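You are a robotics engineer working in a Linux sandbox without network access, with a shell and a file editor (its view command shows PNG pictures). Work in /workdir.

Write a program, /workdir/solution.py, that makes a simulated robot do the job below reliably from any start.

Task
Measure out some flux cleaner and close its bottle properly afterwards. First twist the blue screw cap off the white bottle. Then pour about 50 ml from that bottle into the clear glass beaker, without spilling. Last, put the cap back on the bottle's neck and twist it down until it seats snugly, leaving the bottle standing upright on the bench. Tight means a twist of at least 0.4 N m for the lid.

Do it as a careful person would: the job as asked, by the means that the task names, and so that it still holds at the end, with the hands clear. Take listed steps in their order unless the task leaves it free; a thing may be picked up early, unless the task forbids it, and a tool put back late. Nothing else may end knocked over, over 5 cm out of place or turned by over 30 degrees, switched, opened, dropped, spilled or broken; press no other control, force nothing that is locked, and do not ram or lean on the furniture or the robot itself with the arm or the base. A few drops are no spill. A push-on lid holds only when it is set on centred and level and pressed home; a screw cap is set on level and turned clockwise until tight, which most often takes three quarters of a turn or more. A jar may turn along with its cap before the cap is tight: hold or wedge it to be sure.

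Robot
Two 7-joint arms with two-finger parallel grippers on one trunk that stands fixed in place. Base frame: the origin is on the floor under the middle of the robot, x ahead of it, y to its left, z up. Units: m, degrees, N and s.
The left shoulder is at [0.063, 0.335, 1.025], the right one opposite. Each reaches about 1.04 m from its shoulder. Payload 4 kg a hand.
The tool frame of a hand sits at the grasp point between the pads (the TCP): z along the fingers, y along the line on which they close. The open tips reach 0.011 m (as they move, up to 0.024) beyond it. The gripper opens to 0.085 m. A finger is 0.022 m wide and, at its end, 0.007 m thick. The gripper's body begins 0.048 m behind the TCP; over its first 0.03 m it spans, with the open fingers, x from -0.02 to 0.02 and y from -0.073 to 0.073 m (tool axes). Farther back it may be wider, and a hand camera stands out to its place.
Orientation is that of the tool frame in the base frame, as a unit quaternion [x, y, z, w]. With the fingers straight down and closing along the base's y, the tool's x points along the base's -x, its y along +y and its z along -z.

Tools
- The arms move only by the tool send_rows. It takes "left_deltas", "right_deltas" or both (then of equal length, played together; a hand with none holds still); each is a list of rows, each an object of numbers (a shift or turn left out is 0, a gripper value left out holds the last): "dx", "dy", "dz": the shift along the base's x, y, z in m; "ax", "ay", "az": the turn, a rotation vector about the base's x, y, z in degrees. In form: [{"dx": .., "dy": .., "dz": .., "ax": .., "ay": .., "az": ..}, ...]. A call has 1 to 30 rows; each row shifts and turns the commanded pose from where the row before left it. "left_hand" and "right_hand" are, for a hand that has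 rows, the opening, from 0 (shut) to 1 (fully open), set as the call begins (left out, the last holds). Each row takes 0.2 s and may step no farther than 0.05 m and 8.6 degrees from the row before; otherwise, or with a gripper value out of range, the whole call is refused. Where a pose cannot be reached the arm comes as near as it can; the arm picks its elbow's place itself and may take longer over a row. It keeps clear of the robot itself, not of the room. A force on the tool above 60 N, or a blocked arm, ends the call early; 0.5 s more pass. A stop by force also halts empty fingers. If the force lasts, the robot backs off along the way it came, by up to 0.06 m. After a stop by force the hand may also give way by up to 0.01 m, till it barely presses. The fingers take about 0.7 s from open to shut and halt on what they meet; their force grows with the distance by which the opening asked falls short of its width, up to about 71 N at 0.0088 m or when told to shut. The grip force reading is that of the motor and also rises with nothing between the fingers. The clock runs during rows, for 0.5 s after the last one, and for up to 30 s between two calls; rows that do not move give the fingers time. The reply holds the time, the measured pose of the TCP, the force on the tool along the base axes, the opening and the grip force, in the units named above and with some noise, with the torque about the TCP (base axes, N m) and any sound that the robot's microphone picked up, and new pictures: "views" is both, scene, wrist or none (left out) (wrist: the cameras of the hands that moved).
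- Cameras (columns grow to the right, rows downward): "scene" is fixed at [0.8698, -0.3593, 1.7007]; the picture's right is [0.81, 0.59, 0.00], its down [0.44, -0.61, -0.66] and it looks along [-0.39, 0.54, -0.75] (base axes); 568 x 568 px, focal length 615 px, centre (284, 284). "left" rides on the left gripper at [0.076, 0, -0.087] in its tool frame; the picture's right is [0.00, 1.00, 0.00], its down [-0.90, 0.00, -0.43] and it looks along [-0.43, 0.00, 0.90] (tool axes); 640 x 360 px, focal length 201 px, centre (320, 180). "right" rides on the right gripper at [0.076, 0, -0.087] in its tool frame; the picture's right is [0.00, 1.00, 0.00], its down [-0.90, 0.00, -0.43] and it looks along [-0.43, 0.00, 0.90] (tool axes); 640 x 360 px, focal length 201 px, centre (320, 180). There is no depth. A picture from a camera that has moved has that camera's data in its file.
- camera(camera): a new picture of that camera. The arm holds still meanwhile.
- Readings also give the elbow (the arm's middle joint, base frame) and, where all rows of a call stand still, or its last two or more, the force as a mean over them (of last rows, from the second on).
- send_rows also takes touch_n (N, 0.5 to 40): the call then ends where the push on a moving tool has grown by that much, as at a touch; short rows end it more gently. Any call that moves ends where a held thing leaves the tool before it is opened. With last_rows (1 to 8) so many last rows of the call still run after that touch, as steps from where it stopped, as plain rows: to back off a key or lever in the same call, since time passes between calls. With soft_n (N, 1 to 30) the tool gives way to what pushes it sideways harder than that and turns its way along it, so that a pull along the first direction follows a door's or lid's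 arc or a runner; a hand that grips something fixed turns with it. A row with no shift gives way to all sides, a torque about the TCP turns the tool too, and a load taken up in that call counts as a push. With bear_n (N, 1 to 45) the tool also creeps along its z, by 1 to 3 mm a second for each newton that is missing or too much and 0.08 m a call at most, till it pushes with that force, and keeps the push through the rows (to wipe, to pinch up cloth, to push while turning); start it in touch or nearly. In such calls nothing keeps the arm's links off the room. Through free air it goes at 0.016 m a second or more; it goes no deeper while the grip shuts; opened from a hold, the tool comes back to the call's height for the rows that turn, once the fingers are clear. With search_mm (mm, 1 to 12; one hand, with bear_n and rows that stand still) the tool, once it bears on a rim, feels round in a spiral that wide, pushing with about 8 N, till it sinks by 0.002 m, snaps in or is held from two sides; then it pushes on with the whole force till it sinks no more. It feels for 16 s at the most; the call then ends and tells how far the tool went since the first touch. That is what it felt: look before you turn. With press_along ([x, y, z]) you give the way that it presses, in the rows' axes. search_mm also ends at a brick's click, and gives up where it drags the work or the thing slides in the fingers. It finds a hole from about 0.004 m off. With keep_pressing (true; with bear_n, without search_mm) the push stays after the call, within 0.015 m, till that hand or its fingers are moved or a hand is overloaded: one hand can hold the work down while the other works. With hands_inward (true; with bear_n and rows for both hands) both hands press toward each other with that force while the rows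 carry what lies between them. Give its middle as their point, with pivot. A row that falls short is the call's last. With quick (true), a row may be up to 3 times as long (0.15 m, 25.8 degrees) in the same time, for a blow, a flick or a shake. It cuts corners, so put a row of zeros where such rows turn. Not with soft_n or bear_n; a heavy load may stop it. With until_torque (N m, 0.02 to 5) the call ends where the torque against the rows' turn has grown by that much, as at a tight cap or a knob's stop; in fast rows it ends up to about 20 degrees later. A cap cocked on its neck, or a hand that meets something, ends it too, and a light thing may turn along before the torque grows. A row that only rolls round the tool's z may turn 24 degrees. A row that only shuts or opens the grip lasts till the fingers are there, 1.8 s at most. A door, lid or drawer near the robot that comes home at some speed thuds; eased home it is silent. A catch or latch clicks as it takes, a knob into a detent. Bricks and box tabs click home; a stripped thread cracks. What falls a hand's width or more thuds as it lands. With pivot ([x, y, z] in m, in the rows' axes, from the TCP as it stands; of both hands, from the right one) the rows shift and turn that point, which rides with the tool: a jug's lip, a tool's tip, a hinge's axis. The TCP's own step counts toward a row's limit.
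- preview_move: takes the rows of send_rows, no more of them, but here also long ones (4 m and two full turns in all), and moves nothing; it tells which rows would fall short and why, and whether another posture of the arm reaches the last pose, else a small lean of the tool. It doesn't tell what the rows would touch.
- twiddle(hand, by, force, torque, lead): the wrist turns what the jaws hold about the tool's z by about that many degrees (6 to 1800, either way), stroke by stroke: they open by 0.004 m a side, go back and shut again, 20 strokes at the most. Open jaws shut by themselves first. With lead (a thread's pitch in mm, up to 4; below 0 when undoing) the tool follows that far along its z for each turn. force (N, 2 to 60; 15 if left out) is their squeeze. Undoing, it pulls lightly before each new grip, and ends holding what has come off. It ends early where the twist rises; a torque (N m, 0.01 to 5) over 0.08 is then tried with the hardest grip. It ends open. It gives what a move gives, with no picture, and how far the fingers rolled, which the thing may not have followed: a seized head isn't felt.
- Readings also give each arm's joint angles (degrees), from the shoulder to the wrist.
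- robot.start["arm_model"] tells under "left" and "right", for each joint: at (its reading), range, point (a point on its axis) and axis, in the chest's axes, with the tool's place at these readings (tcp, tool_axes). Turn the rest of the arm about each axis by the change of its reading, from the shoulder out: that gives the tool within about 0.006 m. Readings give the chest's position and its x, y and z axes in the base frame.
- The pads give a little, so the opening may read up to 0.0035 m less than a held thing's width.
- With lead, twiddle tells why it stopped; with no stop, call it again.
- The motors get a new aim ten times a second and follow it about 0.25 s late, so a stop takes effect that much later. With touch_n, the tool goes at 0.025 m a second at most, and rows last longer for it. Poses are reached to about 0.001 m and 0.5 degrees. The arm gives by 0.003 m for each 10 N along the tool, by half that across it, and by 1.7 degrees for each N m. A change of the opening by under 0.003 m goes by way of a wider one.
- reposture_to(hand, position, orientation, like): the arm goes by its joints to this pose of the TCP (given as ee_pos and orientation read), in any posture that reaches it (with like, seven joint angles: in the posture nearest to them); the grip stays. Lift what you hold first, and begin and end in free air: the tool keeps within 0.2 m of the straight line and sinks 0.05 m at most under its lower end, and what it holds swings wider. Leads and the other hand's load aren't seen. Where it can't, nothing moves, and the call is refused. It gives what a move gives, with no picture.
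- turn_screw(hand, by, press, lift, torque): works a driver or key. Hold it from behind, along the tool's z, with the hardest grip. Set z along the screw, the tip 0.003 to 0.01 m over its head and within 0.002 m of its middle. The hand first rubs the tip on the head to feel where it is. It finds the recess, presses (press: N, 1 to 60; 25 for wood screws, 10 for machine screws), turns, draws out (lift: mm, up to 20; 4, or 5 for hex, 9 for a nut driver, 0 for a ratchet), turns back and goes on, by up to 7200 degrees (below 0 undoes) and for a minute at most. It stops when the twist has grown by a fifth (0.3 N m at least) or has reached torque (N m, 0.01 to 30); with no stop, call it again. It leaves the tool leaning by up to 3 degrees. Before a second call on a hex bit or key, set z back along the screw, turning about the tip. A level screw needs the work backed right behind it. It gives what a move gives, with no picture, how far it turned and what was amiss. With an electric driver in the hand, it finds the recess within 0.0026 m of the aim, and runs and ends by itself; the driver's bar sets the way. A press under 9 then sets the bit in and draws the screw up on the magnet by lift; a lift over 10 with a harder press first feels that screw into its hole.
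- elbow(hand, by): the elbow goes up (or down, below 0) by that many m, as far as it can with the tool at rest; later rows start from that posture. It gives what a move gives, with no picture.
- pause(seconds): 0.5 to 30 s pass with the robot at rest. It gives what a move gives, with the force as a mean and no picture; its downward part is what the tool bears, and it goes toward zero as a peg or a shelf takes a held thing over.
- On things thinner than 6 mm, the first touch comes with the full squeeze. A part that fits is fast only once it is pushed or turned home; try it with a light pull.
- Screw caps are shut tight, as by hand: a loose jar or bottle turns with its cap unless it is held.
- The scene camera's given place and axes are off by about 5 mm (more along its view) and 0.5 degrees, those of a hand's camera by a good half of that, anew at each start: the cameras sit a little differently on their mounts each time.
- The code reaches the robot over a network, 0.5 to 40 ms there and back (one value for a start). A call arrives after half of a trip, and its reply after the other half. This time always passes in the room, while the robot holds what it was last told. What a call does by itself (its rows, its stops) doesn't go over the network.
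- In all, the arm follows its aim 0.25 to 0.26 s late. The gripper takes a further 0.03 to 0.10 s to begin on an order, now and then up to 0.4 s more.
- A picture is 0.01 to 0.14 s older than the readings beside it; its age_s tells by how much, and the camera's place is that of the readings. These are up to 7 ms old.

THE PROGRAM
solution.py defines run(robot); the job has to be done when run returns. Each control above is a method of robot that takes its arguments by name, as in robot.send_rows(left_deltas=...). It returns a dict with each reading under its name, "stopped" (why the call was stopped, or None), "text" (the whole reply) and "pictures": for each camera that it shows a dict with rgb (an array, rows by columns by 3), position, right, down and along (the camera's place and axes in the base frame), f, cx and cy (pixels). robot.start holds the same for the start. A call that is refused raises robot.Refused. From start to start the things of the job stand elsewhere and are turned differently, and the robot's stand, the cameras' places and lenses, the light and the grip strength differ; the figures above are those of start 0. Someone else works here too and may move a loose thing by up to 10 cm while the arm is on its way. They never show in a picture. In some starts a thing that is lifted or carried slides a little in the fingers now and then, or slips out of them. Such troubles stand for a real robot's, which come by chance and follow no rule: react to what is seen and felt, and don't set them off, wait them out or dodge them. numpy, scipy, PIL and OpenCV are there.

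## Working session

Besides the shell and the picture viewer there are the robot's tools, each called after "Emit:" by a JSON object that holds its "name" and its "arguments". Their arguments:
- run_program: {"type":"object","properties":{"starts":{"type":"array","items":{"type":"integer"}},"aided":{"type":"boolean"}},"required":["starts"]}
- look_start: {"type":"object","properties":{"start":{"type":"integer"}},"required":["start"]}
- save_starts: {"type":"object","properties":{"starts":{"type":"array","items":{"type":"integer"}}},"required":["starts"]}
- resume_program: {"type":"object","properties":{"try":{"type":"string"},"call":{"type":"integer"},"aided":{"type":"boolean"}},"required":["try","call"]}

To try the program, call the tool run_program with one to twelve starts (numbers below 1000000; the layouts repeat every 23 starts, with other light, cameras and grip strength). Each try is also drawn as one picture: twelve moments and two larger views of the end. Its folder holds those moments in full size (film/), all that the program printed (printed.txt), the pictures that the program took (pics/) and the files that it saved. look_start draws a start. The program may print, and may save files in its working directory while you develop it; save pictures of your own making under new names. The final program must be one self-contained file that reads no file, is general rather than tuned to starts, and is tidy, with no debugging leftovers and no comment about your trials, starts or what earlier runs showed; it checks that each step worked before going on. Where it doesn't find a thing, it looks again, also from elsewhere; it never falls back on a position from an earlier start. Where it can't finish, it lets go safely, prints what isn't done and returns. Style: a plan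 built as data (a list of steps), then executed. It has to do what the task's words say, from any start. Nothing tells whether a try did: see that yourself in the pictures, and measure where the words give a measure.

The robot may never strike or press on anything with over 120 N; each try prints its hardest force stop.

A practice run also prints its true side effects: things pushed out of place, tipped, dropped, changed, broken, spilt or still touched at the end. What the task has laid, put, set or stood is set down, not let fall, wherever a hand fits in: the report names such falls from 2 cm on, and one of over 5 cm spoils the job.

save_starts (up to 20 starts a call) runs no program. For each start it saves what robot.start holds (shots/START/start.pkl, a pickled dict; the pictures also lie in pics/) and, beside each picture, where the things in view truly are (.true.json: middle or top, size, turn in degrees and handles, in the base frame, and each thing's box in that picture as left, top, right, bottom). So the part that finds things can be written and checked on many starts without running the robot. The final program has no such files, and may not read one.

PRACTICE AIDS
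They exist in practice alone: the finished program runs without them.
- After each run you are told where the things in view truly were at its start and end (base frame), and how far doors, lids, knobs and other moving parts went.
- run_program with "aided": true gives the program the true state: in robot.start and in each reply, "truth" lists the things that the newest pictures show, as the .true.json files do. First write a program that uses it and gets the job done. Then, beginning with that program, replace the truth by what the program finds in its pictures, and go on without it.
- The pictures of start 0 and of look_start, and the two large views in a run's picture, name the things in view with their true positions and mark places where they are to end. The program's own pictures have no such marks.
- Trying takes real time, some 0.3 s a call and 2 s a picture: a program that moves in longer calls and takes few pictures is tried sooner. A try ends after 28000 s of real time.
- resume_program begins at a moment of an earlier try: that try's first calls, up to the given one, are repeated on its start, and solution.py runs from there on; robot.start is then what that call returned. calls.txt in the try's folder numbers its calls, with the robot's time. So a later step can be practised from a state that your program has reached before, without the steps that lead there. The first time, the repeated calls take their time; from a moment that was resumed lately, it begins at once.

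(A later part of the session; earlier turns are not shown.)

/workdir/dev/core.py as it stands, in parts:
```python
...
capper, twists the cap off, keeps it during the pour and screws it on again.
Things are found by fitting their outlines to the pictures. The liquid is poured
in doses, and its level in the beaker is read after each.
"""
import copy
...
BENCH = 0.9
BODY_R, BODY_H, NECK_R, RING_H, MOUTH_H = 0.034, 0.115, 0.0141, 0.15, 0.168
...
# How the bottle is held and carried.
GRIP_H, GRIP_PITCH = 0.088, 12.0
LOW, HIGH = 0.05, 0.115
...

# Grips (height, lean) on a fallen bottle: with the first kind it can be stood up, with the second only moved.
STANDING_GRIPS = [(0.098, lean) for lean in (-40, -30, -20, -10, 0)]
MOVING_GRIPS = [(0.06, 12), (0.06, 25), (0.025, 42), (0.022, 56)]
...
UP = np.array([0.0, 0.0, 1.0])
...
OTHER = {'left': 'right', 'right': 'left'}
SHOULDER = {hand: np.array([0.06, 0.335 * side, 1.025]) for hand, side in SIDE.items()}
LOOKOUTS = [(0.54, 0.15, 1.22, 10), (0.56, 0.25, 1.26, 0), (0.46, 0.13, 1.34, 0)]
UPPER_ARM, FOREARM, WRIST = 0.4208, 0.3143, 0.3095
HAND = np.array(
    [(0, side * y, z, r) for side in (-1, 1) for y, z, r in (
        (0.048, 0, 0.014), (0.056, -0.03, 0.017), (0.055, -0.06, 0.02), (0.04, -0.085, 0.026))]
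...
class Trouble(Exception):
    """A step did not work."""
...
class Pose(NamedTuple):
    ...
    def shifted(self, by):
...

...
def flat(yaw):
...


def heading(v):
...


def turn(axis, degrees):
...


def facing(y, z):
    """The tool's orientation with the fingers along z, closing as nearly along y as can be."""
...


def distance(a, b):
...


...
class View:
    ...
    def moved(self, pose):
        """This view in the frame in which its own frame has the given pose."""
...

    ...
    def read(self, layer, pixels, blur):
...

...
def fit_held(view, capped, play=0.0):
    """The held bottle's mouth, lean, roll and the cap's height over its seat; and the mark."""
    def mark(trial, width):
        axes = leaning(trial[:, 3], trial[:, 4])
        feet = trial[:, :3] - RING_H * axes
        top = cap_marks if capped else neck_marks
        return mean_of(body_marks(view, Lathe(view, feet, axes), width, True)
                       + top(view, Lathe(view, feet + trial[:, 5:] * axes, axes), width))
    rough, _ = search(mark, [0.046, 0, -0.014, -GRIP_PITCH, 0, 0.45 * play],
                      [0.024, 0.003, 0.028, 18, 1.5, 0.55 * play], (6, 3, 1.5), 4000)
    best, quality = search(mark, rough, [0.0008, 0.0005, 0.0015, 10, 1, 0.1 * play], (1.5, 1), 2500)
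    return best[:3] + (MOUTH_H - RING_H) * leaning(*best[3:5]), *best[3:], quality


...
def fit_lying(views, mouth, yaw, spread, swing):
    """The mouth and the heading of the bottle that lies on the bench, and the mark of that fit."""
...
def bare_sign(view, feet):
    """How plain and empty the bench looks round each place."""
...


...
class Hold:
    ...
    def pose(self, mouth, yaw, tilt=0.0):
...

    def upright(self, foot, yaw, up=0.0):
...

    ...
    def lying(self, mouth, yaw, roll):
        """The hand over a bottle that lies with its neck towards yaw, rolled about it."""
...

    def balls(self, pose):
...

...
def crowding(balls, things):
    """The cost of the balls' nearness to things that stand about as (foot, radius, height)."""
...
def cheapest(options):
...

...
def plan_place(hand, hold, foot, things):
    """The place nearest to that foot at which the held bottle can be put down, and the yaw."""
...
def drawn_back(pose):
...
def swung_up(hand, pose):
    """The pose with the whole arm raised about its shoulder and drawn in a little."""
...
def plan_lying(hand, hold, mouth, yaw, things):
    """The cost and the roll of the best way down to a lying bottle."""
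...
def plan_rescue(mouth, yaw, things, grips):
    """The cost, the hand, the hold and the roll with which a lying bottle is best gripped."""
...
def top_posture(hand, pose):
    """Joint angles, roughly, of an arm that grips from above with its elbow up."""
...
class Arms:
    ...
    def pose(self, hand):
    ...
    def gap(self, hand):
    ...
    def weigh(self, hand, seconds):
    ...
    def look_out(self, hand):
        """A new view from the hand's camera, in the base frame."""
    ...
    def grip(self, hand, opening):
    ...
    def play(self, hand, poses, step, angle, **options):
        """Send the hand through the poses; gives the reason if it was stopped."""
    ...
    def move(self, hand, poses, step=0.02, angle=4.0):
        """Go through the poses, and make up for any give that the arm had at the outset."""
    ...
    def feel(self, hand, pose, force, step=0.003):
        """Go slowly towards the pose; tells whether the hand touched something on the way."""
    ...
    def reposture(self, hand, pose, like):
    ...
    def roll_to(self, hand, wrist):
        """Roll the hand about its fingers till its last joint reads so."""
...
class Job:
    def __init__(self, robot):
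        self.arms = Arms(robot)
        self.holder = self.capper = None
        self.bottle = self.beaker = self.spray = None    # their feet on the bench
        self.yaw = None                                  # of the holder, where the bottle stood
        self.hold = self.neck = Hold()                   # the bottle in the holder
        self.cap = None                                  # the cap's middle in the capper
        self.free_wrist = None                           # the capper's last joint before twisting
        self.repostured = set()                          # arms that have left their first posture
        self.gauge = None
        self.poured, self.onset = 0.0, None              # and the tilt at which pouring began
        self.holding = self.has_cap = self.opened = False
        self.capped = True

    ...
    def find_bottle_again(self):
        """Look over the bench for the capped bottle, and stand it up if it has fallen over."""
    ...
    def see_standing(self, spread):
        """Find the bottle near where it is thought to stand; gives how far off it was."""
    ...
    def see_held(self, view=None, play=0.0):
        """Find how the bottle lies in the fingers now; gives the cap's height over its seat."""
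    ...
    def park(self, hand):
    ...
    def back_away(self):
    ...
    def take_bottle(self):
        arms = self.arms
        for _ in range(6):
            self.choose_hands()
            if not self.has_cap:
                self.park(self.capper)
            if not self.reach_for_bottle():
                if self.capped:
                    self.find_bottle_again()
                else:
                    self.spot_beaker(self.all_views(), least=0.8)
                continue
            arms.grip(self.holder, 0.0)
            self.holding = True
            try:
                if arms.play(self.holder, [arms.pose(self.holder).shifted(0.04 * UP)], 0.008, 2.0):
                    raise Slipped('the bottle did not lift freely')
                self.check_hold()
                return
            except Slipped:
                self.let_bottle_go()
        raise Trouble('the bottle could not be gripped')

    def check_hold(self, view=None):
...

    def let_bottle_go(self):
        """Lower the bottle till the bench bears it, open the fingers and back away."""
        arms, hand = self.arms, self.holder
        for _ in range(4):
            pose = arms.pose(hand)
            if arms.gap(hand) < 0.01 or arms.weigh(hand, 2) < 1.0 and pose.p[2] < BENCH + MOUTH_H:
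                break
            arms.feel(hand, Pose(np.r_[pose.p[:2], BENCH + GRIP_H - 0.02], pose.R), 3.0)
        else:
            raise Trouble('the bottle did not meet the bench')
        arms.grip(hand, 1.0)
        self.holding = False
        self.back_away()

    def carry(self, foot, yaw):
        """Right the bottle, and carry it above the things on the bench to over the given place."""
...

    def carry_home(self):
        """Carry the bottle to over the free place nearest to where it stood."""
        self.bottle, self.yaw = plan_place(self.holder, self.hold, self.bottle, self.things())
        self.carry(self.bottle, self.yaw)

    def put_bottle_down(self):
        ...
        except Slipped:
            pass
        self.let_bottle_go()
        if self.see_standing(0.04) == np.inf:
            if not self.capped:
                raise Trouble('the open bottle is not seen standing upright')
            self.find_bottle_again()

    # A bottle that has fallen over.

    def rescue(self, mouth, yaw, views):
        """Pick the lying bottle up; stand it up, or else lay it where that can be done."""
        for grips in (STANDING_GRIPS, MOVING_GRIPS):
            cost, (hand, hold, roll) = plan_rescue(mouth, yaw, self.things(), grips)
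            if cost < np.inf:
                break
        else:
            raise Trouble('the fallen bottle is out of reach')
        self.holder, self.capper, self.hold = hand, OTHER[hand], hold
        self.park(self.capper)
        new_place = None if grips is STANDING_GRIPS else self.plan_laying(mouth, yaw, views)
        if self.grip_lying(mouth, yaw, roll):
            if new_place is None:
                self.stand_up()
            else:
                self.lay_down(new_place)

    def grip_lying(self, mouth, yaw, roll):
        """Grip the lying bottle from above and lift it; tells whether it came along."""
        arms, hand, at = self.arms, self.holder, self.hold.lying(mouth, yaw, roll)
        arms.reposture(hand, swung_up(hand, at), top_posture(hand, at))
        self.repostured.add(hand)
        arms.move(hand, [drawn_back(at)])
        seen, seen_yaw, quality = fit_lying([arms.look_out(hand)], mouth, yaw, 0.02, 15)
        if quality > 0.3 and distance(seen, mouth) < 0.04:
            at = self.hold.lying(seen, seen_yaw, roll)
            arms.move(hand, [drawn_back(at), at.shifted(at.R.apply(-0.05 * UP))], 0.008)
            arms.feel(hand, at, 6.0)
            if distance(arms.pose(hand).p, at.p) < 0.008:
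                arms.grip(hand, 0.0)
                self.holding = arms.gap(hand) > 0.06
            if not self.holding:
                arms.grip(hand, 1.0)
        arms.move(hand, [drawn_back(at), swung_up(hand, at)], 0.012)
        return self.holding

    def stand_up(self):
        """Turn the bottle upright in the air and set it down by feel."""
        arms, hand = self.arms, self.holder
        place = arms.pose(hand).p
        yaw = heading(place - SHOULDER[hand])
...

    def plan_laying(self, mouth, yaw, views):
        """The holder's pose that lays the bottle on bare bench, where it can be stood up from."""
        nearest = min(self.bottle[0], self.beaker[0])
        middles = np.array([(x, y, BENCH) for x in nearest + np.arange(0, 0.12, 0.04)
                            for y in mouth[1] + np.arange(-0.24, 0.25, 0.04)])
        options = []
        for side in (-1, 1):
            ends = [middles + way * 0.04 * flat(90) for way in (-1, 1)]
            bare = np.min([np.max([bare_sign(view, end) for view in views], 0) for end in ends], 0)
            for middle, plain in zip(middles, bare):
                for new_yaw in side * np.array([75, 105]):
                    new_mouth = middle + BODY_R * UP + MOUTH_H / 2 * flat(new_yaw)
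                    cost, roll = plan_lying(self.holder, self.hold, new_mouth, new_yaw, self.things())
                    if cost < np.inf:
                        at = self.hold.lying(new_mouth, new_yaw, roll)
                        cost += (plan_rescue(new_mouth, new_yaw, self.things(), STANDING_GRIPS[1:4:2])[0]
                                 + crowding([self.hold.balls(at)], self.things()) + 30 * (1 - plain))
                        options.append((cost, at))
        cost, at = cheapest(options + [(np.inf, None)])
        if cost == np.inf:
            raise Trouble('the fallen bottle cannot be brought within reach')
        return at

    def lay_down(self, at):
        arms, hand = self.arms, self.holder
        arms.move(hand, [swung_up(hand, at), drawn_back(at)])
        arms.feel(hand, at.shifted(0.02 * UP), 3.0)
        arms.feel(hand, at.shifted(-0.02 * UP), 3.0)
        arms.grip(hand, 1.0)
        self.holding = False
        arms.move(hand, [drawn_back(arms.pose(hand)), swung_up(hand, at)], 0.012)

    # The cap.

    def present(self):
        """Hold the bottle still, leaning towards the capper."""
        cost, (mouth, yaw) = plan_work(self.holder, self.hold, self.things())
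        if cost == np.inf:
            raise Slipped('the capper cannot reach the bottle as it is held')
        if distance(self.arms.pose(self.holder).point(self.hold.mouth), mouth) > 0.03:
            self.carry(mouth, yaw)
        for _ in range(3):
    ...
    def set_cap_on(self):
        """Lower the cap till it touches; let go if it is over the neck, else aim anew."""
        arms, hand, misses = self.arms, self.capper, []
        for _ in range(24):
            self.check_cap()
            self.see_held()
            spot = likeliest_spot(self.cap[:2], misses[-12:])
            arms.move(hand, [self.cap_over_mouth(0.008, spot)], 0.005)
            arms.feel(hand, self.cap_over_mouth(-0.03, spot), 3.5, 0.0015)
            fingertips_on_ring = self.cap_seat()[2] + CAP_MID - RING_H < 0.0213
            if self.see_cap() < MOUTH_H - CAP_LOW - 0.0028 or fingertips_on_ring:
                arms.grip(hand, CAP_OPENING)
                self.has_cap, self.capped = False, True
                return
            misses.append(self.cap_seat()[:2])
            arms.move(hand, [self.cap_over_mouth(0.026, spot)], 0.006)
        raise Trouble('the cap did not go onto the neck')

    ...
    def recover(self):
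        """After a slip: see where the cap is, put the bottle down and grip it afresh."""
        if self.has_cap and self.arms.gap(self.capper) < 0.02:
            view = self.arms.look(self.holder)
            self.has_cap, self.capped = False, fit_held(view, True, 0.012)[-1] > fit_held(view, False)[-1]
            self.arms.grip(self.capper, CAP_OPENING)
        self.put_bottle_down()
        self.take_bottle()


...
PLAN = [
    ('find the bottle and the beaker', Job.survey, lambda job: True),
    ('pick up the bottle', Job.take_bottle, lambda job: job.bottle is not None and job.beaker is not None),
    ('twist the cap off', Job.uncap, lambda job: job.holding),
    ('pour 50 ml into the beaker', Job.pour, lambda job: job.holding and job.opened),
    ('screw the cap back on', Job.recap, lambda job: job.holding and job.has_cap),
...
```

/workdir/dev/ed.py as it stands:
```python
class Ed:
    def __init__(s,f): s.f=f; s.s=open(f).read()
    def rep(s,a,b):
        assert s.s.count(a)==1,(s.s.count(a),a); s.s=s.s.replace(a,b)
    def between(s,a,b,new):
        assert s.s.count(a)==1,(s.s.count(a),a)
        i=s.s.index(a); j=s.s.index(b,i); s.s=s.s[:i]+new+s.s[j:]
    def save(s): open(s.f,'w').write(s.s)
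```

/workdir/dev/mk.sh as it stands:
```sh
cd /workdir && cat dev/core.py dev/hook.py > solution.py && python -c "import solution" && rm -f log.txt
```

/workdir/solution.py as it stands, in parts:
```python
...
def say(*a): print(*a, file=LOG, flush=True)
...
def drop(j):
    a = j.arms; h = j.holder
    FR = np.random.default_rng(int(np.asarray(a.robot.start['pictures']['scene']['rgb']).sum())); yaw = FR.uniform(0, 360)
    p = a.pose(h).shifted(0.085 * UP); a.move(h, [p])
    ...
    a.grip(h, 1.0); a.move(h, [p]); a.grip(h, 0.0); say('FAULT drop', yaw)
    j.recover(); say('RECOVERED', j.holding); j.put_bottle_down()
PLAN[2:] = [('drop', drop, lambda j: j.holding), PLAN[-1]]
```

```bash
cd /workdir && for k in 1 2 7 12; do echo "== $k"; awk '/FAULT/{f=1} f' runs/023_start$k/log.txt | grep -vE "scan |raise_elbow| carry |like \[.* 10[0-9]\. 1[45][0-9]\.\]" | cut -c1-190 | head -24; done
```

```text
== 1
FAULT drop 258.4437812096065
    40 fit_standing err [-79.27 -43.19] q 0.08
    49 fit_lying mouth [897.4  112.55] yaw 35.4 strength 0.38 q 0.29 err [1.97 2.84] yaw err 0.8 z 0.934
    51 plan_laying [ 0.72 -0.06  0.94] yaw -75
    52 reposture left like [ 21.  30.   0.  70.   0.  30. -61.] got [11.9, 15.1, -8.6, 66.8, -2.7, 46.9, -55.4]
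    56 fit_lying mouth [894.91 109.03] yaw 34.7 strength 0.53 q 0.28 err [-1.15  0.2 ] yaw err 0.0 z 0.934
59 109.9 rescue/grip_lying send_rows  flux IN HAND [26.   0.1 10.8] tilt 90;  
    61 grip_lying True left lean 12 roll -24 [14.0, 14.6, -6.0, 67.3, -3.7, 47.0, -54.7]
65 136.1 rescue/lay_down send_rows  stopped in row 9 (left hand): the force on the tool changed by as much as was asked; the commanded pose now lies on the row's line, as far along as the to
    77 fit_lying mouth [ 748.42 -170.35] yaw -74.9 strength 0.44 q 0.33 err [ 0.47 -0.27] yaw err -0.3 z 0.934
    79 reposture right like [ 19.  30.   0.  70.   0.  30. -91.] got [-5.2, 9.9, -20.2, 74.4, -11.3, 56.2, -81.8]
    82 fit_lying mouth [ 747.61 -168.83] yaw -74.9 strength 0.50 q 0.22 err [-0.21  1.28] yaw err -0.4 z 0.934
85 192.0 rescue/grip_lying send_rows  flux IN HAND [-12.9  -0.1   8.9] tilt 90;  
86 193.9 rescue/grip_lying send_rows  flux IN HAND [-6.5  6.7 73.3] tilt 90; stopped in row 7 (right hand): the held thing left the tool; the commanded pose is now the measured one 
!!! TROUBLE 86 Slipped ('stopped in row 7 (right hand): the held thing left the tool; the commanded pose is now the measured one',) ['recover', 'put_bottle_down', 'find_bottle_again', 'rescu
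    91 fit_standing err [-34.89  35.97] q 0.05
    99 fit_lying mouth [ 747.11 -171.74] yaw -76.3 strength 0.46 q 0.32 err [0.22 0.87] yaw err -0.2 z 0.934
    101 reposture right like [ 19.  30.   0.  70.   0.  30. -92.] got [-3.7, 9.7, -18.4, 74.5, -11.2, 56.1, -83.1]
    104 fit_lying mouth [ 746.73 -171.96] yaw -76.3 strength 0.50 q 0.22 err [-0.09  0.67] yaw err -0.2 z 0.934
107 257.2 rescue/grip_lying send_rows  flux IN HAND [-13.5  -0.2   7. ] tilt 90;  
    108 grip_lying True right lean -10 roll 16 [-5.2, 9.7, -20.5, 74.6, -10.2, 56.2, -84.3]
    115 fit_held mouth [69.54 -0.16 -7.62] lean -10.1 roll -0.0 lift 0.0 q 0.42 err [ 0.36  0.21 -0.24] gap 0.0659
    118 fit_held mouth [69.57 -0.19 -7.61] lean -10.5 roll -0.2 lift 0.0 q 0.43 err [-0.55  0.13 -0.34] gap 0.0659
120 287.4 put_bottle_down/let_bottle_go pause  force [0.22, -0.05, -2.56]  
== 2
FAULT drop 243.82921202936345
    70 fit_standing err [-108.63   22.57] q 0.13
    79 fit_lying mouth [969.97 152.36] yaw 3.1 strength 0.44 q 0.32 err [-1.9  -1.18] yaw err 0.9 z 0.934
    80 plan_laying [0.76 0.21 0.94] yaw 75
    81 reposture left like [ 13.  30.   0.  70.   0.  30. -24.] got [-0.9, 17.8, -13.0, 63.5, -8.3, 46.4, -11.7]
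    84 fit_lying mouth [971.99 153.31] yaw 3.2 strength 0.56 q 0.26 err [ 0.12 -0.35] yaw err 1.0 z 0.934
88 148.8 rescue/grip_lying send_rows  flux IN HAND [24.1  0.4 15.4] tilt 90;  
    91 grip_lying True left lean 25 roll -16 [-1.1, 18.2, -13.6, 62.6, -7.5, 46.8, -12.5]
95 173.7 rescue/lay_down send_rows  stopped in row 10 (left hand): the force on the tool changed by as much as was asked; the commanded pose now lies on the row's line, as far along as the t
    107 fit_lying mouth [781.69 315.9 ] yaw 79.7 strength 0.40 q 0.23 err [ 2.67 -1.75] yaw err 5.0 z 0.934
    110 reposture left like [  7.  30.   0.  70.   0.  30. -84.] got [-18.4, 11.9, -21.1, 71.1, -12.4, 59.3, -73.7]
    114 fit_lying mouth [785.04 315.66] yaw 75.1 strength 0.52 q 0.28 err [-0.51 -0.53] yaw err 0.4 z 0.934
118 238.2 rescue/grip_lying send_rows  flux IN HAND [-13.4  -0.1   9.5] tilt 90;  
    120 grip_lying True left lean -10 roll -16 [-22.2, 13.0, -25.0, 70.3, -12.8, 60.5, -68.6]
    126 fit_held mouth [68.45  0.08 -6.27] lean -10.8 roll 0.2 lift 0.0 q 0.39 err [-0.28  0.05  0.12] gap 0.0667
    130 fit_held mouth [68.16  0.06 -7.67] lean -11.0 roll 0.2 lift 0.0 q 0.39 err [-0.76 -0.24  0.99] gap 0.0659
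132 266.0 put_bottle_down/let_bottle_go pause  force [-0.2, -0.05, -2.53]  
133 267.8 put_bottle_down/let_bottle_go send_rows  stopped in row 6 (left hand): the force on the tool changed by as much as was asked; the commanded pose now lies on the row's line, as far 
134 270.4 put_bottle_down/let_bottle_go pause  force [0.2, 0.09, 0.04]  
    138 fit_standing err [ 1.02 -0.28] q 0.31
END 276.3
== 7
FAULT drop 302.1103893485155
    40 fit_standing err [   6.36 -139.4 ] q 0.03
    48 fit_lying mouth [741.54 419.48] yaw 87.3 strength 0.59 q 0.33 err [1.54 3.57] yaw err 0.9 z 0.934
    50 reposture left like [ -1.  30.   0.  70.   0.  30. -83.] got [-25.5, 7.1, -16.1, 79.1, -17.6, 57.2, -68.4]
    53 fit_lying mouth [740.78 415.22] yaw 86.8 strength 0.56 q 0.25 err [ 0.15 -0.66] yaw err 0.5 z 0.934
56 106.5 rescue/grip_lying send_rows  flux IN HAND [-14.    0.4   7.9] tilt 90;  
    57 grip_lying True left lean -10 roll -16 [-25.4, 6.9, -16.0, 79.6, -18.5, 56.9, -67.7]
    63 fit_held mouth [67.92  0.33 -8.2 ] lean -10.5 roll 0.2 lift 0.0 q 0.44 err [-0.48  0.35  0.03] gap 0.0653
    66 fit_held mouth [67.94  0.3  -8.21] lean -10.4 roll 0.1 lift 0.0 q 0.44 err [-0.67 -0.4  -0.33] gap 0.0653
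68 134.2 put_bottle_down/let_bottle_go pause  force [0.09, -0.16, -2.5]  
69 136.0 put_bottle_down/let_bottle_go send_rows  stopped in row 6 (left hand): the force on the tool changed by as much as was asked; the commanded pose now lies on the row's line, as far a
70 138.5 put_bottle_down/let_bottle_go pause  force [0.36, -0.05, -0.29]  
    74 fit_standing err [0.54 0.25] q 0.34
END 144.5
== 12
FAULT drop 30.24826659134568
    41 fit_standing err [379.06 152.02] q 0.10
    49 fit_lying mouth [742.6  364.32] yaw 279.3 strength 0.13 q 0.13 err [402.06 396.22] yaw err -101.6 z 0.034
    57 fit_lying mouth [729.24 378.38] yaw -92.2 strength 0.13 q 0.07 err [405.51 411.31] yaw err -113.1 z 0.034
    66 fit_lying mouth [743.33 370.89] yaw 279.5 strength 0.18 q 0.18 err [402.4  402.72] yaw err -101.3 z 0.034
    75 fit_lying mouth [727.28 373.11] yaw 271.0 strength 0.14 q 0.14 err [398.89 406.1 ] yaw err -109.9 z 0.034
    82 fit_lying mouth [730.29 378.93] yaw -92.2 strength 0.14 q 0.06 err [406.48 411.87] yaw err -113.0 z 0.034
    90 fit_lying mouth [743.62 371.32] yaw 279.6 strength 0.19 q 0.19 err [402.65 403.15] yaw err -101.3 z 0.034
!!! TROUBLE 90 Trouble ('the bottle is not seen standing upright',) ['recover', 'put_bottle_down', 'find_bottle_again'] [69.4, -3.2, 20.1, 71.0, 33.4, 81.5, 134.8] [61.5, -2.8, 13.2, 70.8, 3
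END 143.5
```

View /workdir/runs/023_start2/film.png

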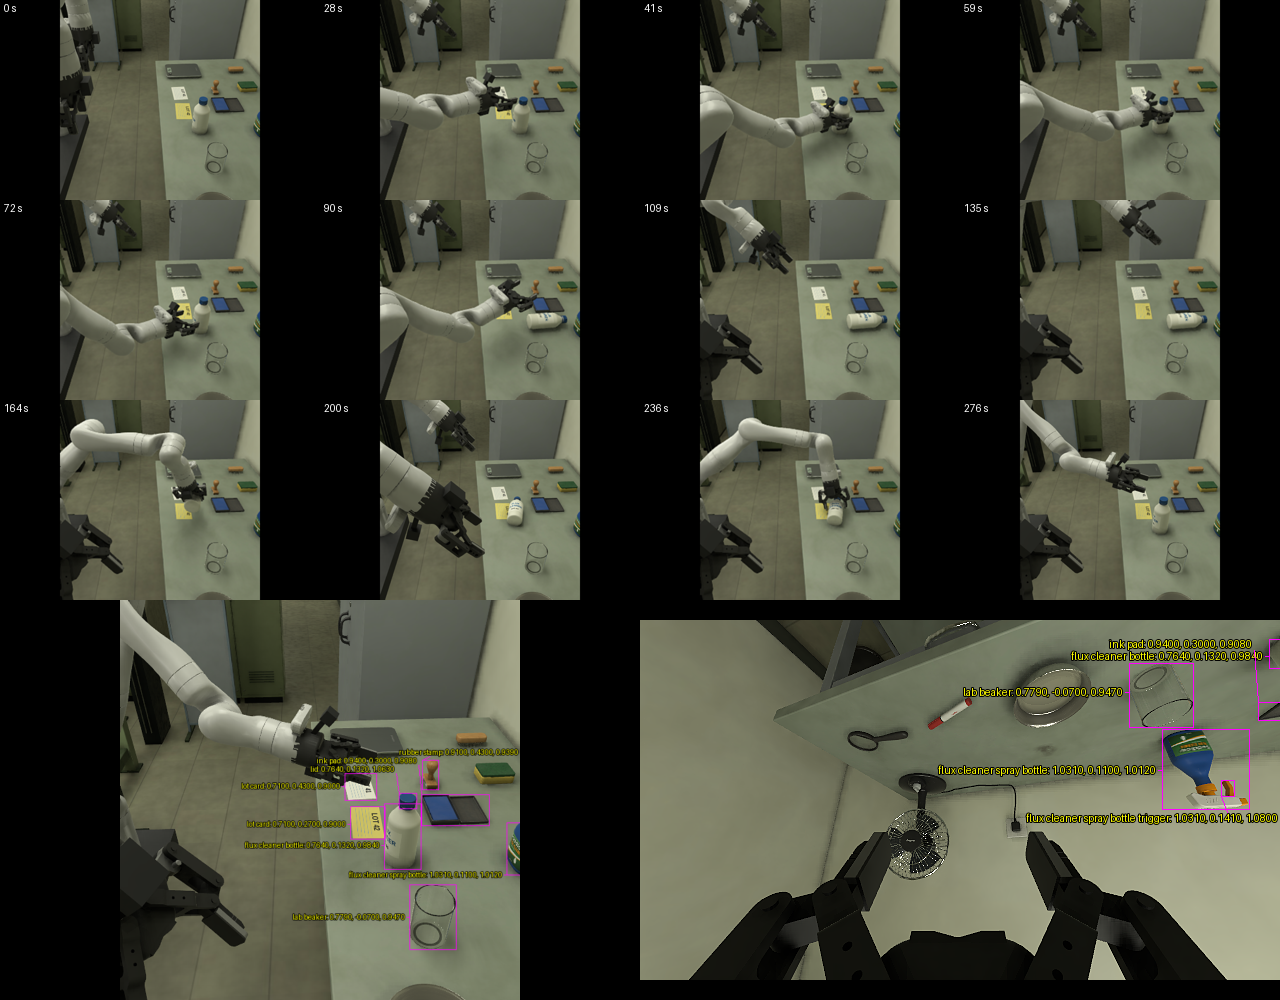

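```bash
cd /workdir && cat > dev/e10.py <<'E'
import sys; sys.path.insert(0,'dev')
from ed import Ed
e=Ed('dev/core.py')
e.between('''    def rescue(self''','''    def plan_laying(''','''    def rescue(self, mouth, yaw, views):
        """Pick the lying bottle up; stand it up, or else lay it where that can be done."""
        arms, new_place = self.arms, None
        cost, way = plan_rescue(mouth, yaw, self.things(), STANDING_GRIPS)
        can_stand = cost < np.inf
        if not can_stand:
            cost, way = plan_rescue(mouth, yaw, self.things(), MOVING_GRIPS)
        if cost == np.inf:
            raise Trouble('the fallen bottle is out of reach')
        self.holder, self.hold, roll = way
        self.capper = OTHER[self.holder]
        self.park(self.capper)
        new_place = None if can_stand else self.plan_laying(mouth, views)
        try:
            if not self.grip_lying(mouth, yaw, roll):
                return
            if can_stand:
                arms.roll_to(self.holder, 0)
                self.carry_home()
                self.let_bottle_go()
            else:
                self.lay_down(new_place)
        except Slipped:
            self.open_holder()
            arms.play(self.holder, [arms.pose(self.holder).shifted(0.12 * UP)], 0.015, 4.0)

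    def grip_lying(self, mouth, yaw, roll):
        """Grip the lying bottle from above and lift it; tells whether it came along."""
        arms, hand, at = self.arms, self.holder, self.hold.lying(mouth, yaw, roll)
        arms.reposture(hand, swung_up(hand, at), top_posture(hand, at))
        self.repostured.add(hand)
        arms.move(hand, [drawn_back(at)])
        seen, seen_yaw, quality = fit_lying([arms.look_out(hand)], mouth, yaw, 0.02, 15)
        if quality > 0.3 and distance(seen, mouth) < 0.04:
            at = self.hold.lying(seen, seen_yaw, roll)
            arms.move(hand, [drawn_back(at), at.shifted(at.R.apply(-0.05 * UP))], 0.008)
            arms.feel(hand, at, 6.0)
            if distance(arms.pose(hand).p, at.p) < 0.008:
                arms.grip(hand, 0.0)
                self.holding = arms.gap(hand) > 0.06
            if not self.holding:
                self.open_holder()
        arms.move(hand, [drawn_back(at), swung_up(hand, at)], 0.012)
        return self.holding

''')
e.rep("        arms, new_place = self.arms, None\n","        arms = self.arms\n")
e.between('''    def plan_laying(''','''    def lay_down(''','''    def plan_laying(self, mouth, views):
        """The holder's pose that lays the bottle on bare bench, where it can be stood up from."""
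        things, nearest = self.things(), min(self.bottle[0], self.beaker[0])
        middles = np.array([(nearest + x, mouth[1] + y, BENCH)
                            for x in (0, 0.04, 0.08) for y in np.linspace(-0.24, 0.24, 13)])
        bare = np.min([np.max([bare_sign(view, middles + [0, y, 0]) for view in views], 0)
                       for y in (-0.04, 0.04)], 0)

        def option(middle, plain, yaw):
            place = middle + BODY_R * UP + MOUTH_H / 2 * flat(yaw)
            cost, roll = plan_lying(self.holder, self.hold, place, yaw, things)
            at = self.hold.lying(place, yaw, roll)
            if cost < np.inf:
                cost += plan_rescue(place, yaw, things, STANDING_GRIPS[1::2])[0]
            return cost + crowding([self.hold.balls(at)], things) + 30 * (1 - plain), at
        cost, at = cheapest(option(middle, plain, yaw) for middle, plain in zip(middles, bare)
                            for yaw in (-105, -75, 75, 105))
        if cost == np.inf:
            raise Trouble('the fallen bottle cannot be brought within reach')
        return at

''')
e.between('''    def lay_down(''','''    # The cap.
''','''    def lay_down(self, at):
        arms, hand = self.arms, self.holder
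        arms.move(hand, [swung_up(hand, at), drawn_back(at)])
        if not arms.feel(hand, at.shifted(0.02 * UP), 3.0):
            arms.feel(hand, at.shifted(-0.02 * UP), 3.0)
        self.open_holder()
        arms.move(hand, [drawn_back(arms.pose(hand)), swung_up(hand, at)], 0.012)

''')
e.rep('''        arms.grip(hand, 1.0)
        self.holding = False
        self.back_away()
''','''        self.open_holder()
        self.back_away()
''')
e.rep('''    def let_bottle_go(self):''','''    def open_holder(self):
        self.arms.grip(self.holder, 1.0)
        self.holding = False

    def let_bottle_go(self):''')
e.save()
E
python dev/e10.py && cat > dev/fault2.py <<'E'

# ---- fault injection: the bottle is laid on its side with its cap in a chosen direction
def drop(j):
    a = j.arms; h = j.holder
    FR = np.random.default_rng(int(np.asarray(a.robot.start['pictures']['scene']['rgb']).sum()))
    j.check_hold()
    opts = []
    for yaw in FR.permutation(np.arange(100, 261, 20)):
        for dx in (0.0, 0.04):
            m = j.bottle + [dx, 0, BODY_R] + 0.084 * flat(yaw)
            c, roll = plan_lying(h, j.hold, m, yaw, j.things())
            if c + crowding([j.hold.balls(j.hold.lying(m, yaw, roll))], j.things()) < np.inf: opts.append((m, yaw, roll))
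    m, yaw, roll = opts[0]; at = j.hold.lying(m, yaw, roll); up = swung_up(h, at); say('FAULT lay', yaw)
    a.move(h, [a.pose(h).shifted(0.15 * UP)])
    ya = heading(up.p - SHOULDER[h]); mid = Pose(up.p, facing(flat(ya - 90), up.R.apply(UP)))
    a.move(h, [mid]); ang = np.degrees((mid.R.inv() * up.R).as_rotvec()[2])
    a.move(h, [Pose(mid.p, mid.R * turn(UP, ang * k / 4)) for k in (1, 2, 3, 4)])
    j.lay_down(at)
    j.find_bottle_again(); j.take_bottle(); say('RECOVERED', j.holding); j.put_bottle_down()
PLAN[2:] = [('drop', drop, lambda j: j.holding), PLAN[-1]]
E
sh dev/mk.sh && cat dev/fault2.py >> solution.py
```

```text
(no output)
```

Emit:
{"name": "run_program", "arguments": {"starts": [0,7,13,17,20], "aided": true}}

```text
start 0: the program ran to its end; ended at 261 s after 116 calls; force stops 0; side effects: none; picture: runs/024_start0/film.png
truly, at the start (base frame, m): flux cleaner bottle middle [0.782, 0.13, 0.984], turned 20.0 degrees; lab beaker middle [0.729, -0.005, 0.947], turned -136.0 degrees
truly, at the end (base frame, m): flux cleaner bottle middle [0.78, 0.128, 0.984], turned -9.0 degrees; lab beaker middle [0.729, -0.005, 0.947], turned -136.0 degrees; lid middle [0.78, 0.128, 1.063], turned -9.0 degrees; lot card middle [0.71, 0.32, 0.9], turned -93.0 degrees; ink pad middle [0.94, 0.35, 0.908], turned -90.0 degrees; flux cleaner spray bottle trigger middle [1.06, 0.259, 1.08], turned to -0.0 degrees (shut 0.0, open 20.0); steel parts dish middle [0.76, -0.152, 0.921], turned -90.0 degrees; flux cleaner spray bottle middle [1.06, 0.228, 1.012], turned -90.0 degrees; lot card middle [0.71, 0.48, 0.9], turned -88.0 degrees; rubber stamp middle [0.91, 0.48, 0.939], turned -90.0 degrees; marker pen middle [0.72, -0.45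, 0.909], turned -70.0 degrees
truly, parts that move: flux cleaner spray bottle trigger turns from 0 (shut) to 20 (open) degrees: -0 at the start, -0 to -0 on the way, -0 at the end; left side bench drawer slides from 0 (shut) to 415 (open) mm: 0 at the start, 0 to 0 on the way, 0 at the end
Done: about 0 ml poured, cap tight, bottle standing.

start 7: the program ran to its end; ended at 298 s after 156 calls; force stops 0; side effects: none; picture: runs/024_start7/film.png
truly, at the start (base frame, m): flux cleaner bottle middle [0.731, 0.2, 0.984], turned 114.0 degrees; lab beaker middle [0.909, 0.193, 0.947], turned -92.0 degrees; lid middle [0.731, 0.2, 1.063], turned 114.0 degrees
truly, at the end (base frame, m): flux cleaner bottle middle [0.748, 0.197, 0.984], turned 124.0 degrees; lab beaker middle [0.909, 0.193, 0.947], turned -92.0 degrees; lid middle [0.748, 0.197, 1.063], turned 124.0 degrees; lot card middle [0.71, 0.37, 0.9], turned -93.0 degrees; ink pad middle [0.94, 0.4, 0.908], turned -90.0 degrees; lot card middle [0.71, 0.53, 0.9], turned -88.0 degrees; flux cleaner spray bottle trigger middle [1.06, 0.295, 1.08], turned to -0.0 degrees (shut 0.0, open 20.0); steel parts dish middle [0.76, -0.116, 0.921], turned -90.0 degrees; flux cleaner spray bottle middle [1.06, 0.264, 1.012], turned -90.0 degrees; marker pen middle [0.72, -0.4, 0.909], turned -70.0 degrees; rubber stamp middle [0.91, 0.53, 0.939], turned -90.0 degrees
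truly, parts that move: flux cleaner spray bottle trigger turns from 0 (shut) to 20 (open) degrees: -0 at the start, -0 to -0 on the way, -0 at the end; left side bench drawer slides from 0 (shut) to 415 (open) mm: 0 at the start, 0 to 0 on the way, 0 at the end
Done: about 0 ml poured, cap tight, bottle standing.

start 13: the program ran to its end; ended at 235 s after 127 calls; force stops 0; side effects: none; picture: runs/024_start13/film.png
truly, at the start (base frame, m): flux cleaner bottle middle [0.781, 0.057, 0.984], turned -114.0 degrees; lab beaker middle [0.951, -0.126, 0.947], turned 151.0 degrees
truly, at the end (base frame, m): flux cleaner bottle middle [0.78, 0.056, 0.984], turned 173.0 degrees; lab beaker middle [0.951, -0.126, 0.947], turned 151.0 degrees; lid middle [0.78, 0.056, 1.063], turned 173.0 degrees; steel parts dish middle [0.81, -0.081, 0.921], turned -90.0 degrees; lot card middle [0.76, 0.37, 0.9], turned -93.0 degrees
truly, parts that move: flux cleaner spray bottle trigger turns from 0 (shut) to 20 (open) degrees: -0 at the start, -0 to -0 on the way, -0 at the end; left side bench drawer slides from 0 (shut) to 415 (open) mm: 0 at the start, 0 to 0 on the way, 0 at the end; right side bench drawer slides from 0 (shut) to 415 (open) mm: 0 at the start, 0 to 0 on the way, 0 at the end
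Done: about 0 ml poured, cap tight, bottle standing.

start 17: the program ran to its end; ended at 230 s after 117 calls; force stops 0; side effects: none; picture: runs/024_start17/film.png
truly, at the start (base frame, m): flux cleaner bottle middle [0.812, 0.227, 0.984], turned 55.0 degrees; lab beaker middle [0.681, 0.06, 0.947], turned 143.0 degrees
truly, at the end (base frame, m): flux cleaner bottle middle [0.827, 0.223, 0.984], turned 66.0 degrees; lab beaker middle [0.681, 0.06, 0.947], turned 143.0 degrees; lid middle [0.827, 0.223, 1.063], turned 66.0 degrees; lot card middle [0.71, 0.32, 0.9], turned -93.0 degrees; ink pad middle [0.94, 0.35, 0.908], turned -90.0 degrees; flux cleaner spray bottle trigger middle [1.06, 0.281, 1.08], turned to -0.0 degrees (shut 0.0, open 20.0); lot card middle [0.71, 0.48, 0.9], turned -88.0 degrees; flux cleaner spray bottle middle [1.06, 0.25, 1.012], turned -90.0 degrees; rubber stamp middle [0.91, 0.48, 0.939], turned -90.0 degrees; steel parts dish middle [0.76, -0.129, 0.921], turned -90.0 degrees; marker pen middle [0.72, -0.45, 0.909], turned -70.0 degrees
truly, parts that move: flux cleaner spray bottle trigger turns from 0 (shut) to 20 (open) degrees: -0 at the start, -0 to -0 on the way, -0 at the end; left side bench drawer slides from 0 (shut) to 415 (open) mm: 0 at the start, 0 to 0 on the way, 0 at the end; parts scale tare button slides from 0 (shut) to 2 (open) mm: -0 at the start, -0 to -0 on the way, -0 at the end
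Done: about 0 ml poured, cap tight, bottle standing.

start 20: the program ran to its end; ended at 223 s after 115 calls; force stops 0; side effects: none; picture: runs/024_start20/film.png
truly, at the start (base frame, m): flux cleaner bottle middle [0.853, 0.337, 0.984], turned -118.0 degrees; lab beaker middle [0.7, -0.028, 0.947], turned -15.0 degrees
truly, at the end (base frame, m): flux cleaner bottle middle [0.861, 0.34, 0.984], turned -135.0 degrees; lab beaker middle [0.7, -0.028, 0.947], turned -15.0 degrees; lid middle [0.861, 0.34, 1.063], turned -135.0 degrees; lot card middle [0.76, 0.37, 0.9], turned -93.0 degrees; lot card middle [0.76, 0.53, 0.9], turned -88.0 degrees; ink pad middle [0.991, 0.4, 0.908], turned -90.0 degrees; rubber stamp middle [0.96, 0.53, 0.939], turned -90.0 degrees; flux cleaner spray bottle trigger middle [1.157, 0.241, 1.08], turned to -0.0 degrees (shut 0.0, open 20.0); flux cleaner spray bottle middle [1.157, 0.21, 1.012], turned -90.0 degrees
truly, parts that move: left side bench drawer slides from 0 (shut) to 415 (open) mm: 0 at the start, 0 to 0 on the way, 0 at the end; flux cleaner spray bottle trigger turns from 0 (shut) to 20 (open) degrees: -0 at the start, -0 to -0 on the way, -0 at the end; parts scale tare button slides from 0 (shut) to 2 (open) mm: -0 at the start, -0 to -0 on the way, -0 at the end
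Done: about 0 ml poured, cap tight, bottle standing.
```

```bash
cd /workdir && for k in 0 7 13 17 20; do echo "== $k"; awk '/FAULT/{f=1} f' runs/024_start$k/log.txt | grep -E "FAULT|TROUBLE|fit_lying|grip_lying [TF]|plan_lay|heard|MOVED|RECOV|fit_standing" | cut -c1-150 | head -14; done
```

```text
== 0
FAULT lay 120
42 74.4 lay_down/open_holder send_rows  flux MOVED [-3. -1. -1.];  
    52 fit_lying mouth [737.6  200.69] yaw 120.9 strength 0.51 q 0.31 err [1.69 1.58] yaw err -0.2 z 0.934
    57 fit_lying mouth [736.49 198.88] yaw 119.9 strength 0.60 q 0.31 err [-0.6  -0.92] yaw err -1.2 z 0.934
    63 grip_lying True left lean -10 roll -24 [37.7, 8.2, 18.5, 79.2, 15.1, 45.8, -146.5]
    81 fit_lying mouth [746.92 362.99] yaw -57.6 strength 0.12 q 0.11 err [-78.04 304.94] yaw err -57.6 z 0.984
    85 fit_standing err [1.95 0.64] q 0.39
    93 fit_standing err [-0.39 -0.07] q 0.46
    96 fit_standing err [-0.73 -0.14] q 0.43
RECOVERED True
    116 fit_standing err [0.71 0.29] q 0.35
== 7
FAULT lay 240
66 102.7 lay_down/open_holder send_rows  flux MOVED [ 5. -3. -3.];  
    75 fit_lying mouth [703.22 132.47] yaw -120.2 strength 0.50 q 0.32 err [1.46 5.08] yaw err 0.3 z 0.934
    81 fit_lying mouth [701.35 127.97] yaw -120.7 strength 0.53 q 0.26 err [0.24 0.2 ] yaw err -0.2 z 0.934
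!!! TROUBLE 85 Slipped ('stopped in row 10 (left hand): the held thing left the tool; the commanded pose is now the measured one',) ['find_bottle_agai
    95 fit_lying mouth [679.03 125.49] yaw -124.1 strength 0.49 q 0.32 err [1.13 4.04] yaw err 0.2 z 0.934
    100 fit_lying mouth [678.09 121.86] yaw -124.4 strength 0.54 q 0.26 err [0.57 0.15] yaw err -0.1 z 0.934
    104 grip_lying True left lean -20 roll 8 [40.2, 7.2, 17.0, 79.3, 23.6, 60.1, 89.3]
112 218.4 let_bottle_go/open_holder send_rows  flux MOVED [10. -3. -2.];  
    121 fit_lying mouth [703.66 421.47] yaw -75.5 strength 0.21 q 0.13 err [-66.32 306.81] yaw err -75.5 z 0.984
    125 fit_standing err [0.84 0.79] q 0.37
    133 fit_standing err [0.42 0.24] q 0.43
    136 fit_standing err [-0.4   0.33] q 0.38
RECOVERED True
== 13
FAULT lay 160
    55 fit_lying mouth [696.02  81.09] yaw -193.9 strength 0.33 q 0.27 err [-4.44  5.92] yaw err 5.9 z 0.933
    61 fit_lying mouth [703.75  83.38] yaw -200.2 strength 0.59 q 0.22 err [ 0.55 -0.69] yaw err -0.4 z 0.933
    66 grip_lying True left lean -20 roll 0 [-0.5, 15.5, -31.0, 66.6, 14.7, 55.6, 170.2]
    87 fit_lying mouth [748.65 547.84] yaw 81.0 strength 0.11 q 0.10 err [-45.45 409.87] yaw err 81.0 z 0.984
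    92 fit_standing err [-0.25 -0.12] q 0.37
    101 fit_standing err [ 0.93 -0.4 ] q 0.41
    105 fit_standing err [-0.35 -0.16] q 0.40
RECOVERED True
    127 fit_standing err [0.29 0.01] q 0.34
== 17
FAULT lay 260
    53 fit_lying mouth [798.91 143.38] yaw -100.5 strength 0.49 q 0.37 err [ 2.28 -1.04] yaw err -0.4 z 0.934
    58 fit_lying mouth [798.02 145.64] yaw -100.1 strength 0.60 q 0.30 err [0.82 1.32] yaw err 0.0 z 0.934
    62 grip_lying True left lean -10 roll 24 [17.5, 10.9, 2.3, 74.1, 18.9, 48.1, 73.9]
71 153.4 let_bottle_go/open_holder send_rows  flux MOVED [13. -4. -2.];  
    81 fit_lying mouth [749.73 357.09] yaw -59.9 strength 0.11 q 0.10 err [-119.35  206.79] yaw err -59.9 z 0.984
    85 fit_standing err [0.08 0.42] q 0.37
    93 fit_standing err [ 2.27 -0.21] q 0.37
    96 fit_standing err [0.4  0.11] q 0.38
RECOVERED True
    117 fit_standing err [0.09 0.36] q 0.34
== 20
FAULT lay 220
42 70.8 lay_down/open_holder send_rows  flux MOVED [ 10. -14. -11.];  
    51 fit_lying mouth [803.95 273.59] yaw -141.1 strength 0.32 q 0.17 err [6.32 3.34] yaw err -3.0 z 0.938
    57 fit_lying mouth [799.22 266.77] yaw -139.0 strength 0.50 q 0.26 err [-0.36 -1.14] yaw err -1.0 z 0.938
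    62 grip_lying True left lean -30 roll 8 [22.9, 14.8, 16.0, 70.2, 22.9, 47.5, 115.9]
70 149.9 let_bottle_go/open_holder send_rows  flux MOVED [-3.  0. -1.];  
    80 fit_lying mouth [797.03 421.48] yaw -52.5 strength 0.14 q 0.12 err [-114.1   149.13] yaw err -52.5 z 0.984
    84 fit_standing err [0.31 0.61] q 0.42
    92 fit_standing err [-0.14 -0.11] q 0.45
    95 fit_standing err [-0.59  0.1 ] q 0.39
RECOVERED True
    115 fit_standing err [-1.34 -0.29] q 0.37
```

```bash
cd /workdir && cat > dev/e11.py <<'E'
import sys; sys.path.insert(0,'dev')
from ed import Ed
e=Ed('dev/core.py')
e.between('''    def carry_home(self):''','''    # A bottle that has fallen over.''','''    def lower_bottle(self):
        """Set the bottle upright on the free place nearest to where it stood."""
        try:
            self.bottle, self.yaw = plan_place(self.holder, self.hold, self.bottle, self.things())
            self.carry(self.bottle, self.yaw)
            for up in (0.06, 0.012):
                if abs(self.hold.lean + GRIP_PITCH) < LEAN_RANGE - 3:
                    self.see_held()
                    self.arms.move(self.holder, [self.hold.upright(self.bottle, self.yaw, up)], 0.012, 3.0)
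        except Slipped:
            pass  # the rest of the way is then done by feel

    def put_bottle_down(self):
        self.park(self.capper)
        if self.arms.gap(self.holder) > EMPTY_GAP:
            self.lower_bottle()
        self.let_bottle_go()
        if self.see_standing(0.04) == np.inf:
            if not self.capped:
                raise Trouble('the open bottle is not seen standing upright')
            self.find_bottle_again()

''')
e.rep('''                self.carry_home()
                self.let_bottle_go()
''','''                self.lower_bottle()
                self.let_bottle_go()
''')
e.rep('[0.024, 0.003, 0.028, 18, 1.5, 0.55 * play]','[0.024, 0.003, 0.028, LEAN_RANGE, 1.5, 0.55 * play]')
e.rep('GRIP_H, GRIP_PITCH = 0.088, 12.0','GRIP_H, GRIP_PITCH, LEAN_RANGE = 0.088, 12.0, 18.0')
e.rep('if arms.gap(hand) < 0.01 or arms.weigh(hand, 2) < 1.0 and pose.p[2] < BENCH + MOUTH_H:','if arms.gap(hand) < EMPTY_GAP or (arms.weigh(hand, 2) < 1.0 and pose.p[2] < BENCH + MOUTH_H):')
e.rep('if self.has_cap and self.arms.gap(self.capper) < 0.02:','if self.has_cap and self.arms.gap(self.capper) < EMPTY_GAP:')
e.rep('UPPER_ARM, FOREARM, WRIST = 0.4208, 0.3143, 0.3095\n','UPPER_ARM, FOREARM, WRIST = 0.4208, 0.3143, 0.3095\nEMPTY_GAP, FINGER_TIP = 0.012, 0.0213\n')
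e.rep('RING_H < 0.0213','RING_H < FINGER_TIP')
e.rep("        self.poured, self.onset = 0.0, None              # and the tilt at which pouring began\n","        self.poured = 0.0                                # ml in the beaker\n        self.onset = None                                # the tilt at which pouring began\n")
e.save()
E
python dev/e11.py && awk 'length>110{print FILENAME": "FNR": "length}' dev/core.py | wc -l; awk 'length>112{print FNR": "length": "$0}' dev/core.py; python - <<'E'
import ast,re,collections
src=open('/workdir/dev/core.py').read(); t=ast.parse(src)
names=[]
for n in ast.walk(t):
    if isinstance(n,(ast.FunctionDef,ast.ClassDef)): names.append(n.name)
for n in t.body:
    if isinstance(n,ast.Assign):
        names+= [x.id for tg in n.targets for x in ast.walk(tg) if isinstance(x,ast.Name)]
    if isinstance(n,(ast.Import,ast.ImportFrom)): names+=[(a.asname or a.name) for a in n.names]
print('unused',[n for n in set(names) if len(re.findall(r'\b'+n+r'\b',src))<2])
for f in ast.walk(t):
    if isinstance(f,ast.FunctionDef):
        st={x.id for x in ast.walk(f) if isinstance(x,ast.Name) and isinstance(x.ctx,ast.Store)}|{a.arg for a in f.args.args}
        ld={x.id for x in ast.walk(f) if isinstance(x,ast.Name) and isinstance(x.ctx,ast.Load)}
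        u=st-ld-{'_','self'}
        if u: print(f.name,u)
print(len(src.split('\n')))
E
```

```text
3
unused ['run']
1305
```

```bash
cd /workdir && python - <<'E'
import sys; sys.path.insert(0,'dev')
from ed import Ed
e=Ed('dev/core.py')
e.rep('''in doses, and its level in the beaker is read after each.
''','''in doses, and its level in the beaker is read after each. A bottle that slides in
the fingers is gripped afresh, and one that falls over while capped is stood up.
''')
e.rep("# Grips (height, lean) on a fallen bottle: with the first kind it can be stood up, with the second only moved.","# Grips (height, lean) on a fallen bottle: those that can stand it up, and those that can only move it.")
e.save()
E
awk 'length>110{print FNR": "length": "$0}' dev/core.py; cp dev/core.py solution.py && python -c "import solution" && sed -n 1,62p solution.py
```

```text
511: 112:         cost, best = cheapest(option(foot + away * flat(angle)) for angle in range(0, 360, 30 if away else 360))
632: 112:         return view.placed(*self.mounts[hand]) if hand in self.mounts else view.moved(self.pose(hand).inverse())
1077: 112:             if 'come off' in stop and not arms.feel(self.capper, pose.shifted(pose.R.apply(-0.016 * UP)), 10.0):
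"""Uncap the flux cleaner, pour 50 ml into the beaker, and screw the cap back on.

One hand, the holder, grips the bottle from the side throughout. The other, the
capper, twists the cap off, keeps it during the pour and screws it on again.
Things are found by fitting their outlines to the pictures. The liquid is poured
in doses, and its level in the beaker is read after each. A bottle that slides in
the fingers is gripped afresh, and one that falls over while capped is stood up.
"""
import copy
from typing import NamedTuple

import cv2
import numpy as np
from scipy.ndimage import maximum_filter
from scipy.spatial.transform import Rotation

# The job.
TARGET_ML, DOSE_ML, SHORT_ML, OVER_ML = 50.0, 30.0, 3.5, 7.0
TIGHT_NM = 0.7

# The things; heights count from a thing's foot.
BENCH = 0.9
BODY_R, BODY_H, NECK_R, RING_H, MOUTH_H = 0.034, 0.115, 0.0141, 0.15, 0.168
CAP_R, CAP_LOW, CAP_MID, CAP_TOP = 0.0168, 0.155, 0.163, 0.1706
BEAKER_R, BEAKER_H = 0.0348, 0.094
LIQUID_R, LIQUID_FLOOR = 0.0333, 0.0015
SPRAY_R, SPRAY_H = 0.065, 0.23

# The liquid: a bottle of this weight begins to pour at this tilt.
FULL_N, FULL_TILT, ML_PER_DEGREE, N_PER_ML = 2.44, 80.7, 15.2, 0.00775

# How the bottle is held and carried.
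GRIP_H, GRIP_PITCH, LEAN_RANGE = 0.088, 12.0, 18.0
LOW, HIGH = 0.05, 0.115
VIEW_TILT, VIEW_BACK, WORK_TILT = 60.0, 0.072, 22.0

# Grips (height, lean) on a fallen bottle: those that can stand it up, and those that can only move it.
STANDING_GRIPS = [(0.098, lean) for lean in (-40, -30, -20, -10, 0)]
MOVING_GRIPS = [(0.06, 12), (0.06, 25), (0.025, 42), (0.022, 56)]

# The cap: the fingers' opening round it, and its height over its seat when just off the thread.
CAP_OPENING, CAP_LOOSE = 0.62, 0.003

# The robot. HAND covers a hand with balls (x, y, z, radius) in its tool frame.
UP = np.array([0.0, 0.0, 1.0])
SIDE = {'left': 1, 'right': -1}
OTHER = {'left': 'right', 'right': 'left'}
SHOULDER = {hand: np.array([0.06, 0.335 * side, 1.025]) for hand, side in SIDE.items()}
LOOKOUTS = [(0.54, 0.15, 1.22, 10), (0.56, 0.25, 1.26, 0), (0.46, 0.13, 1.34, 0)]
UPPER_ARM, FOREARM, WRIST = 0.4208, 0.3143, 0.3095
EMPTY_GAP, FINGER_TIP = 0.012, 0.0213
HAND = np.array(
    [(0, side * y, z, r) for side in (-1, 1) for y, z, r in (
        (0.048, 0, 0.014), (0.056, -0.03, 0.017), (0.055, -0.06, 0.02), (0.04, -0.085, 0.026))]
    + [(0, 0, -0.085, 0.036), (0, 0, -0.125, 0.042), (-0.028, 0, -0.115, 0.03),
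       (0.085, 0, -0.105, 0.025), (0.055, 0.025, -0.165, 0.025), (0.055, -0.025, -0.165, 0.025)]
    + [(0, 0, z, 0.048) for z in (-0.17, -0.215, -0.26, -0.31)])


class Trouble(Exception):
    """A step did not work."""
```

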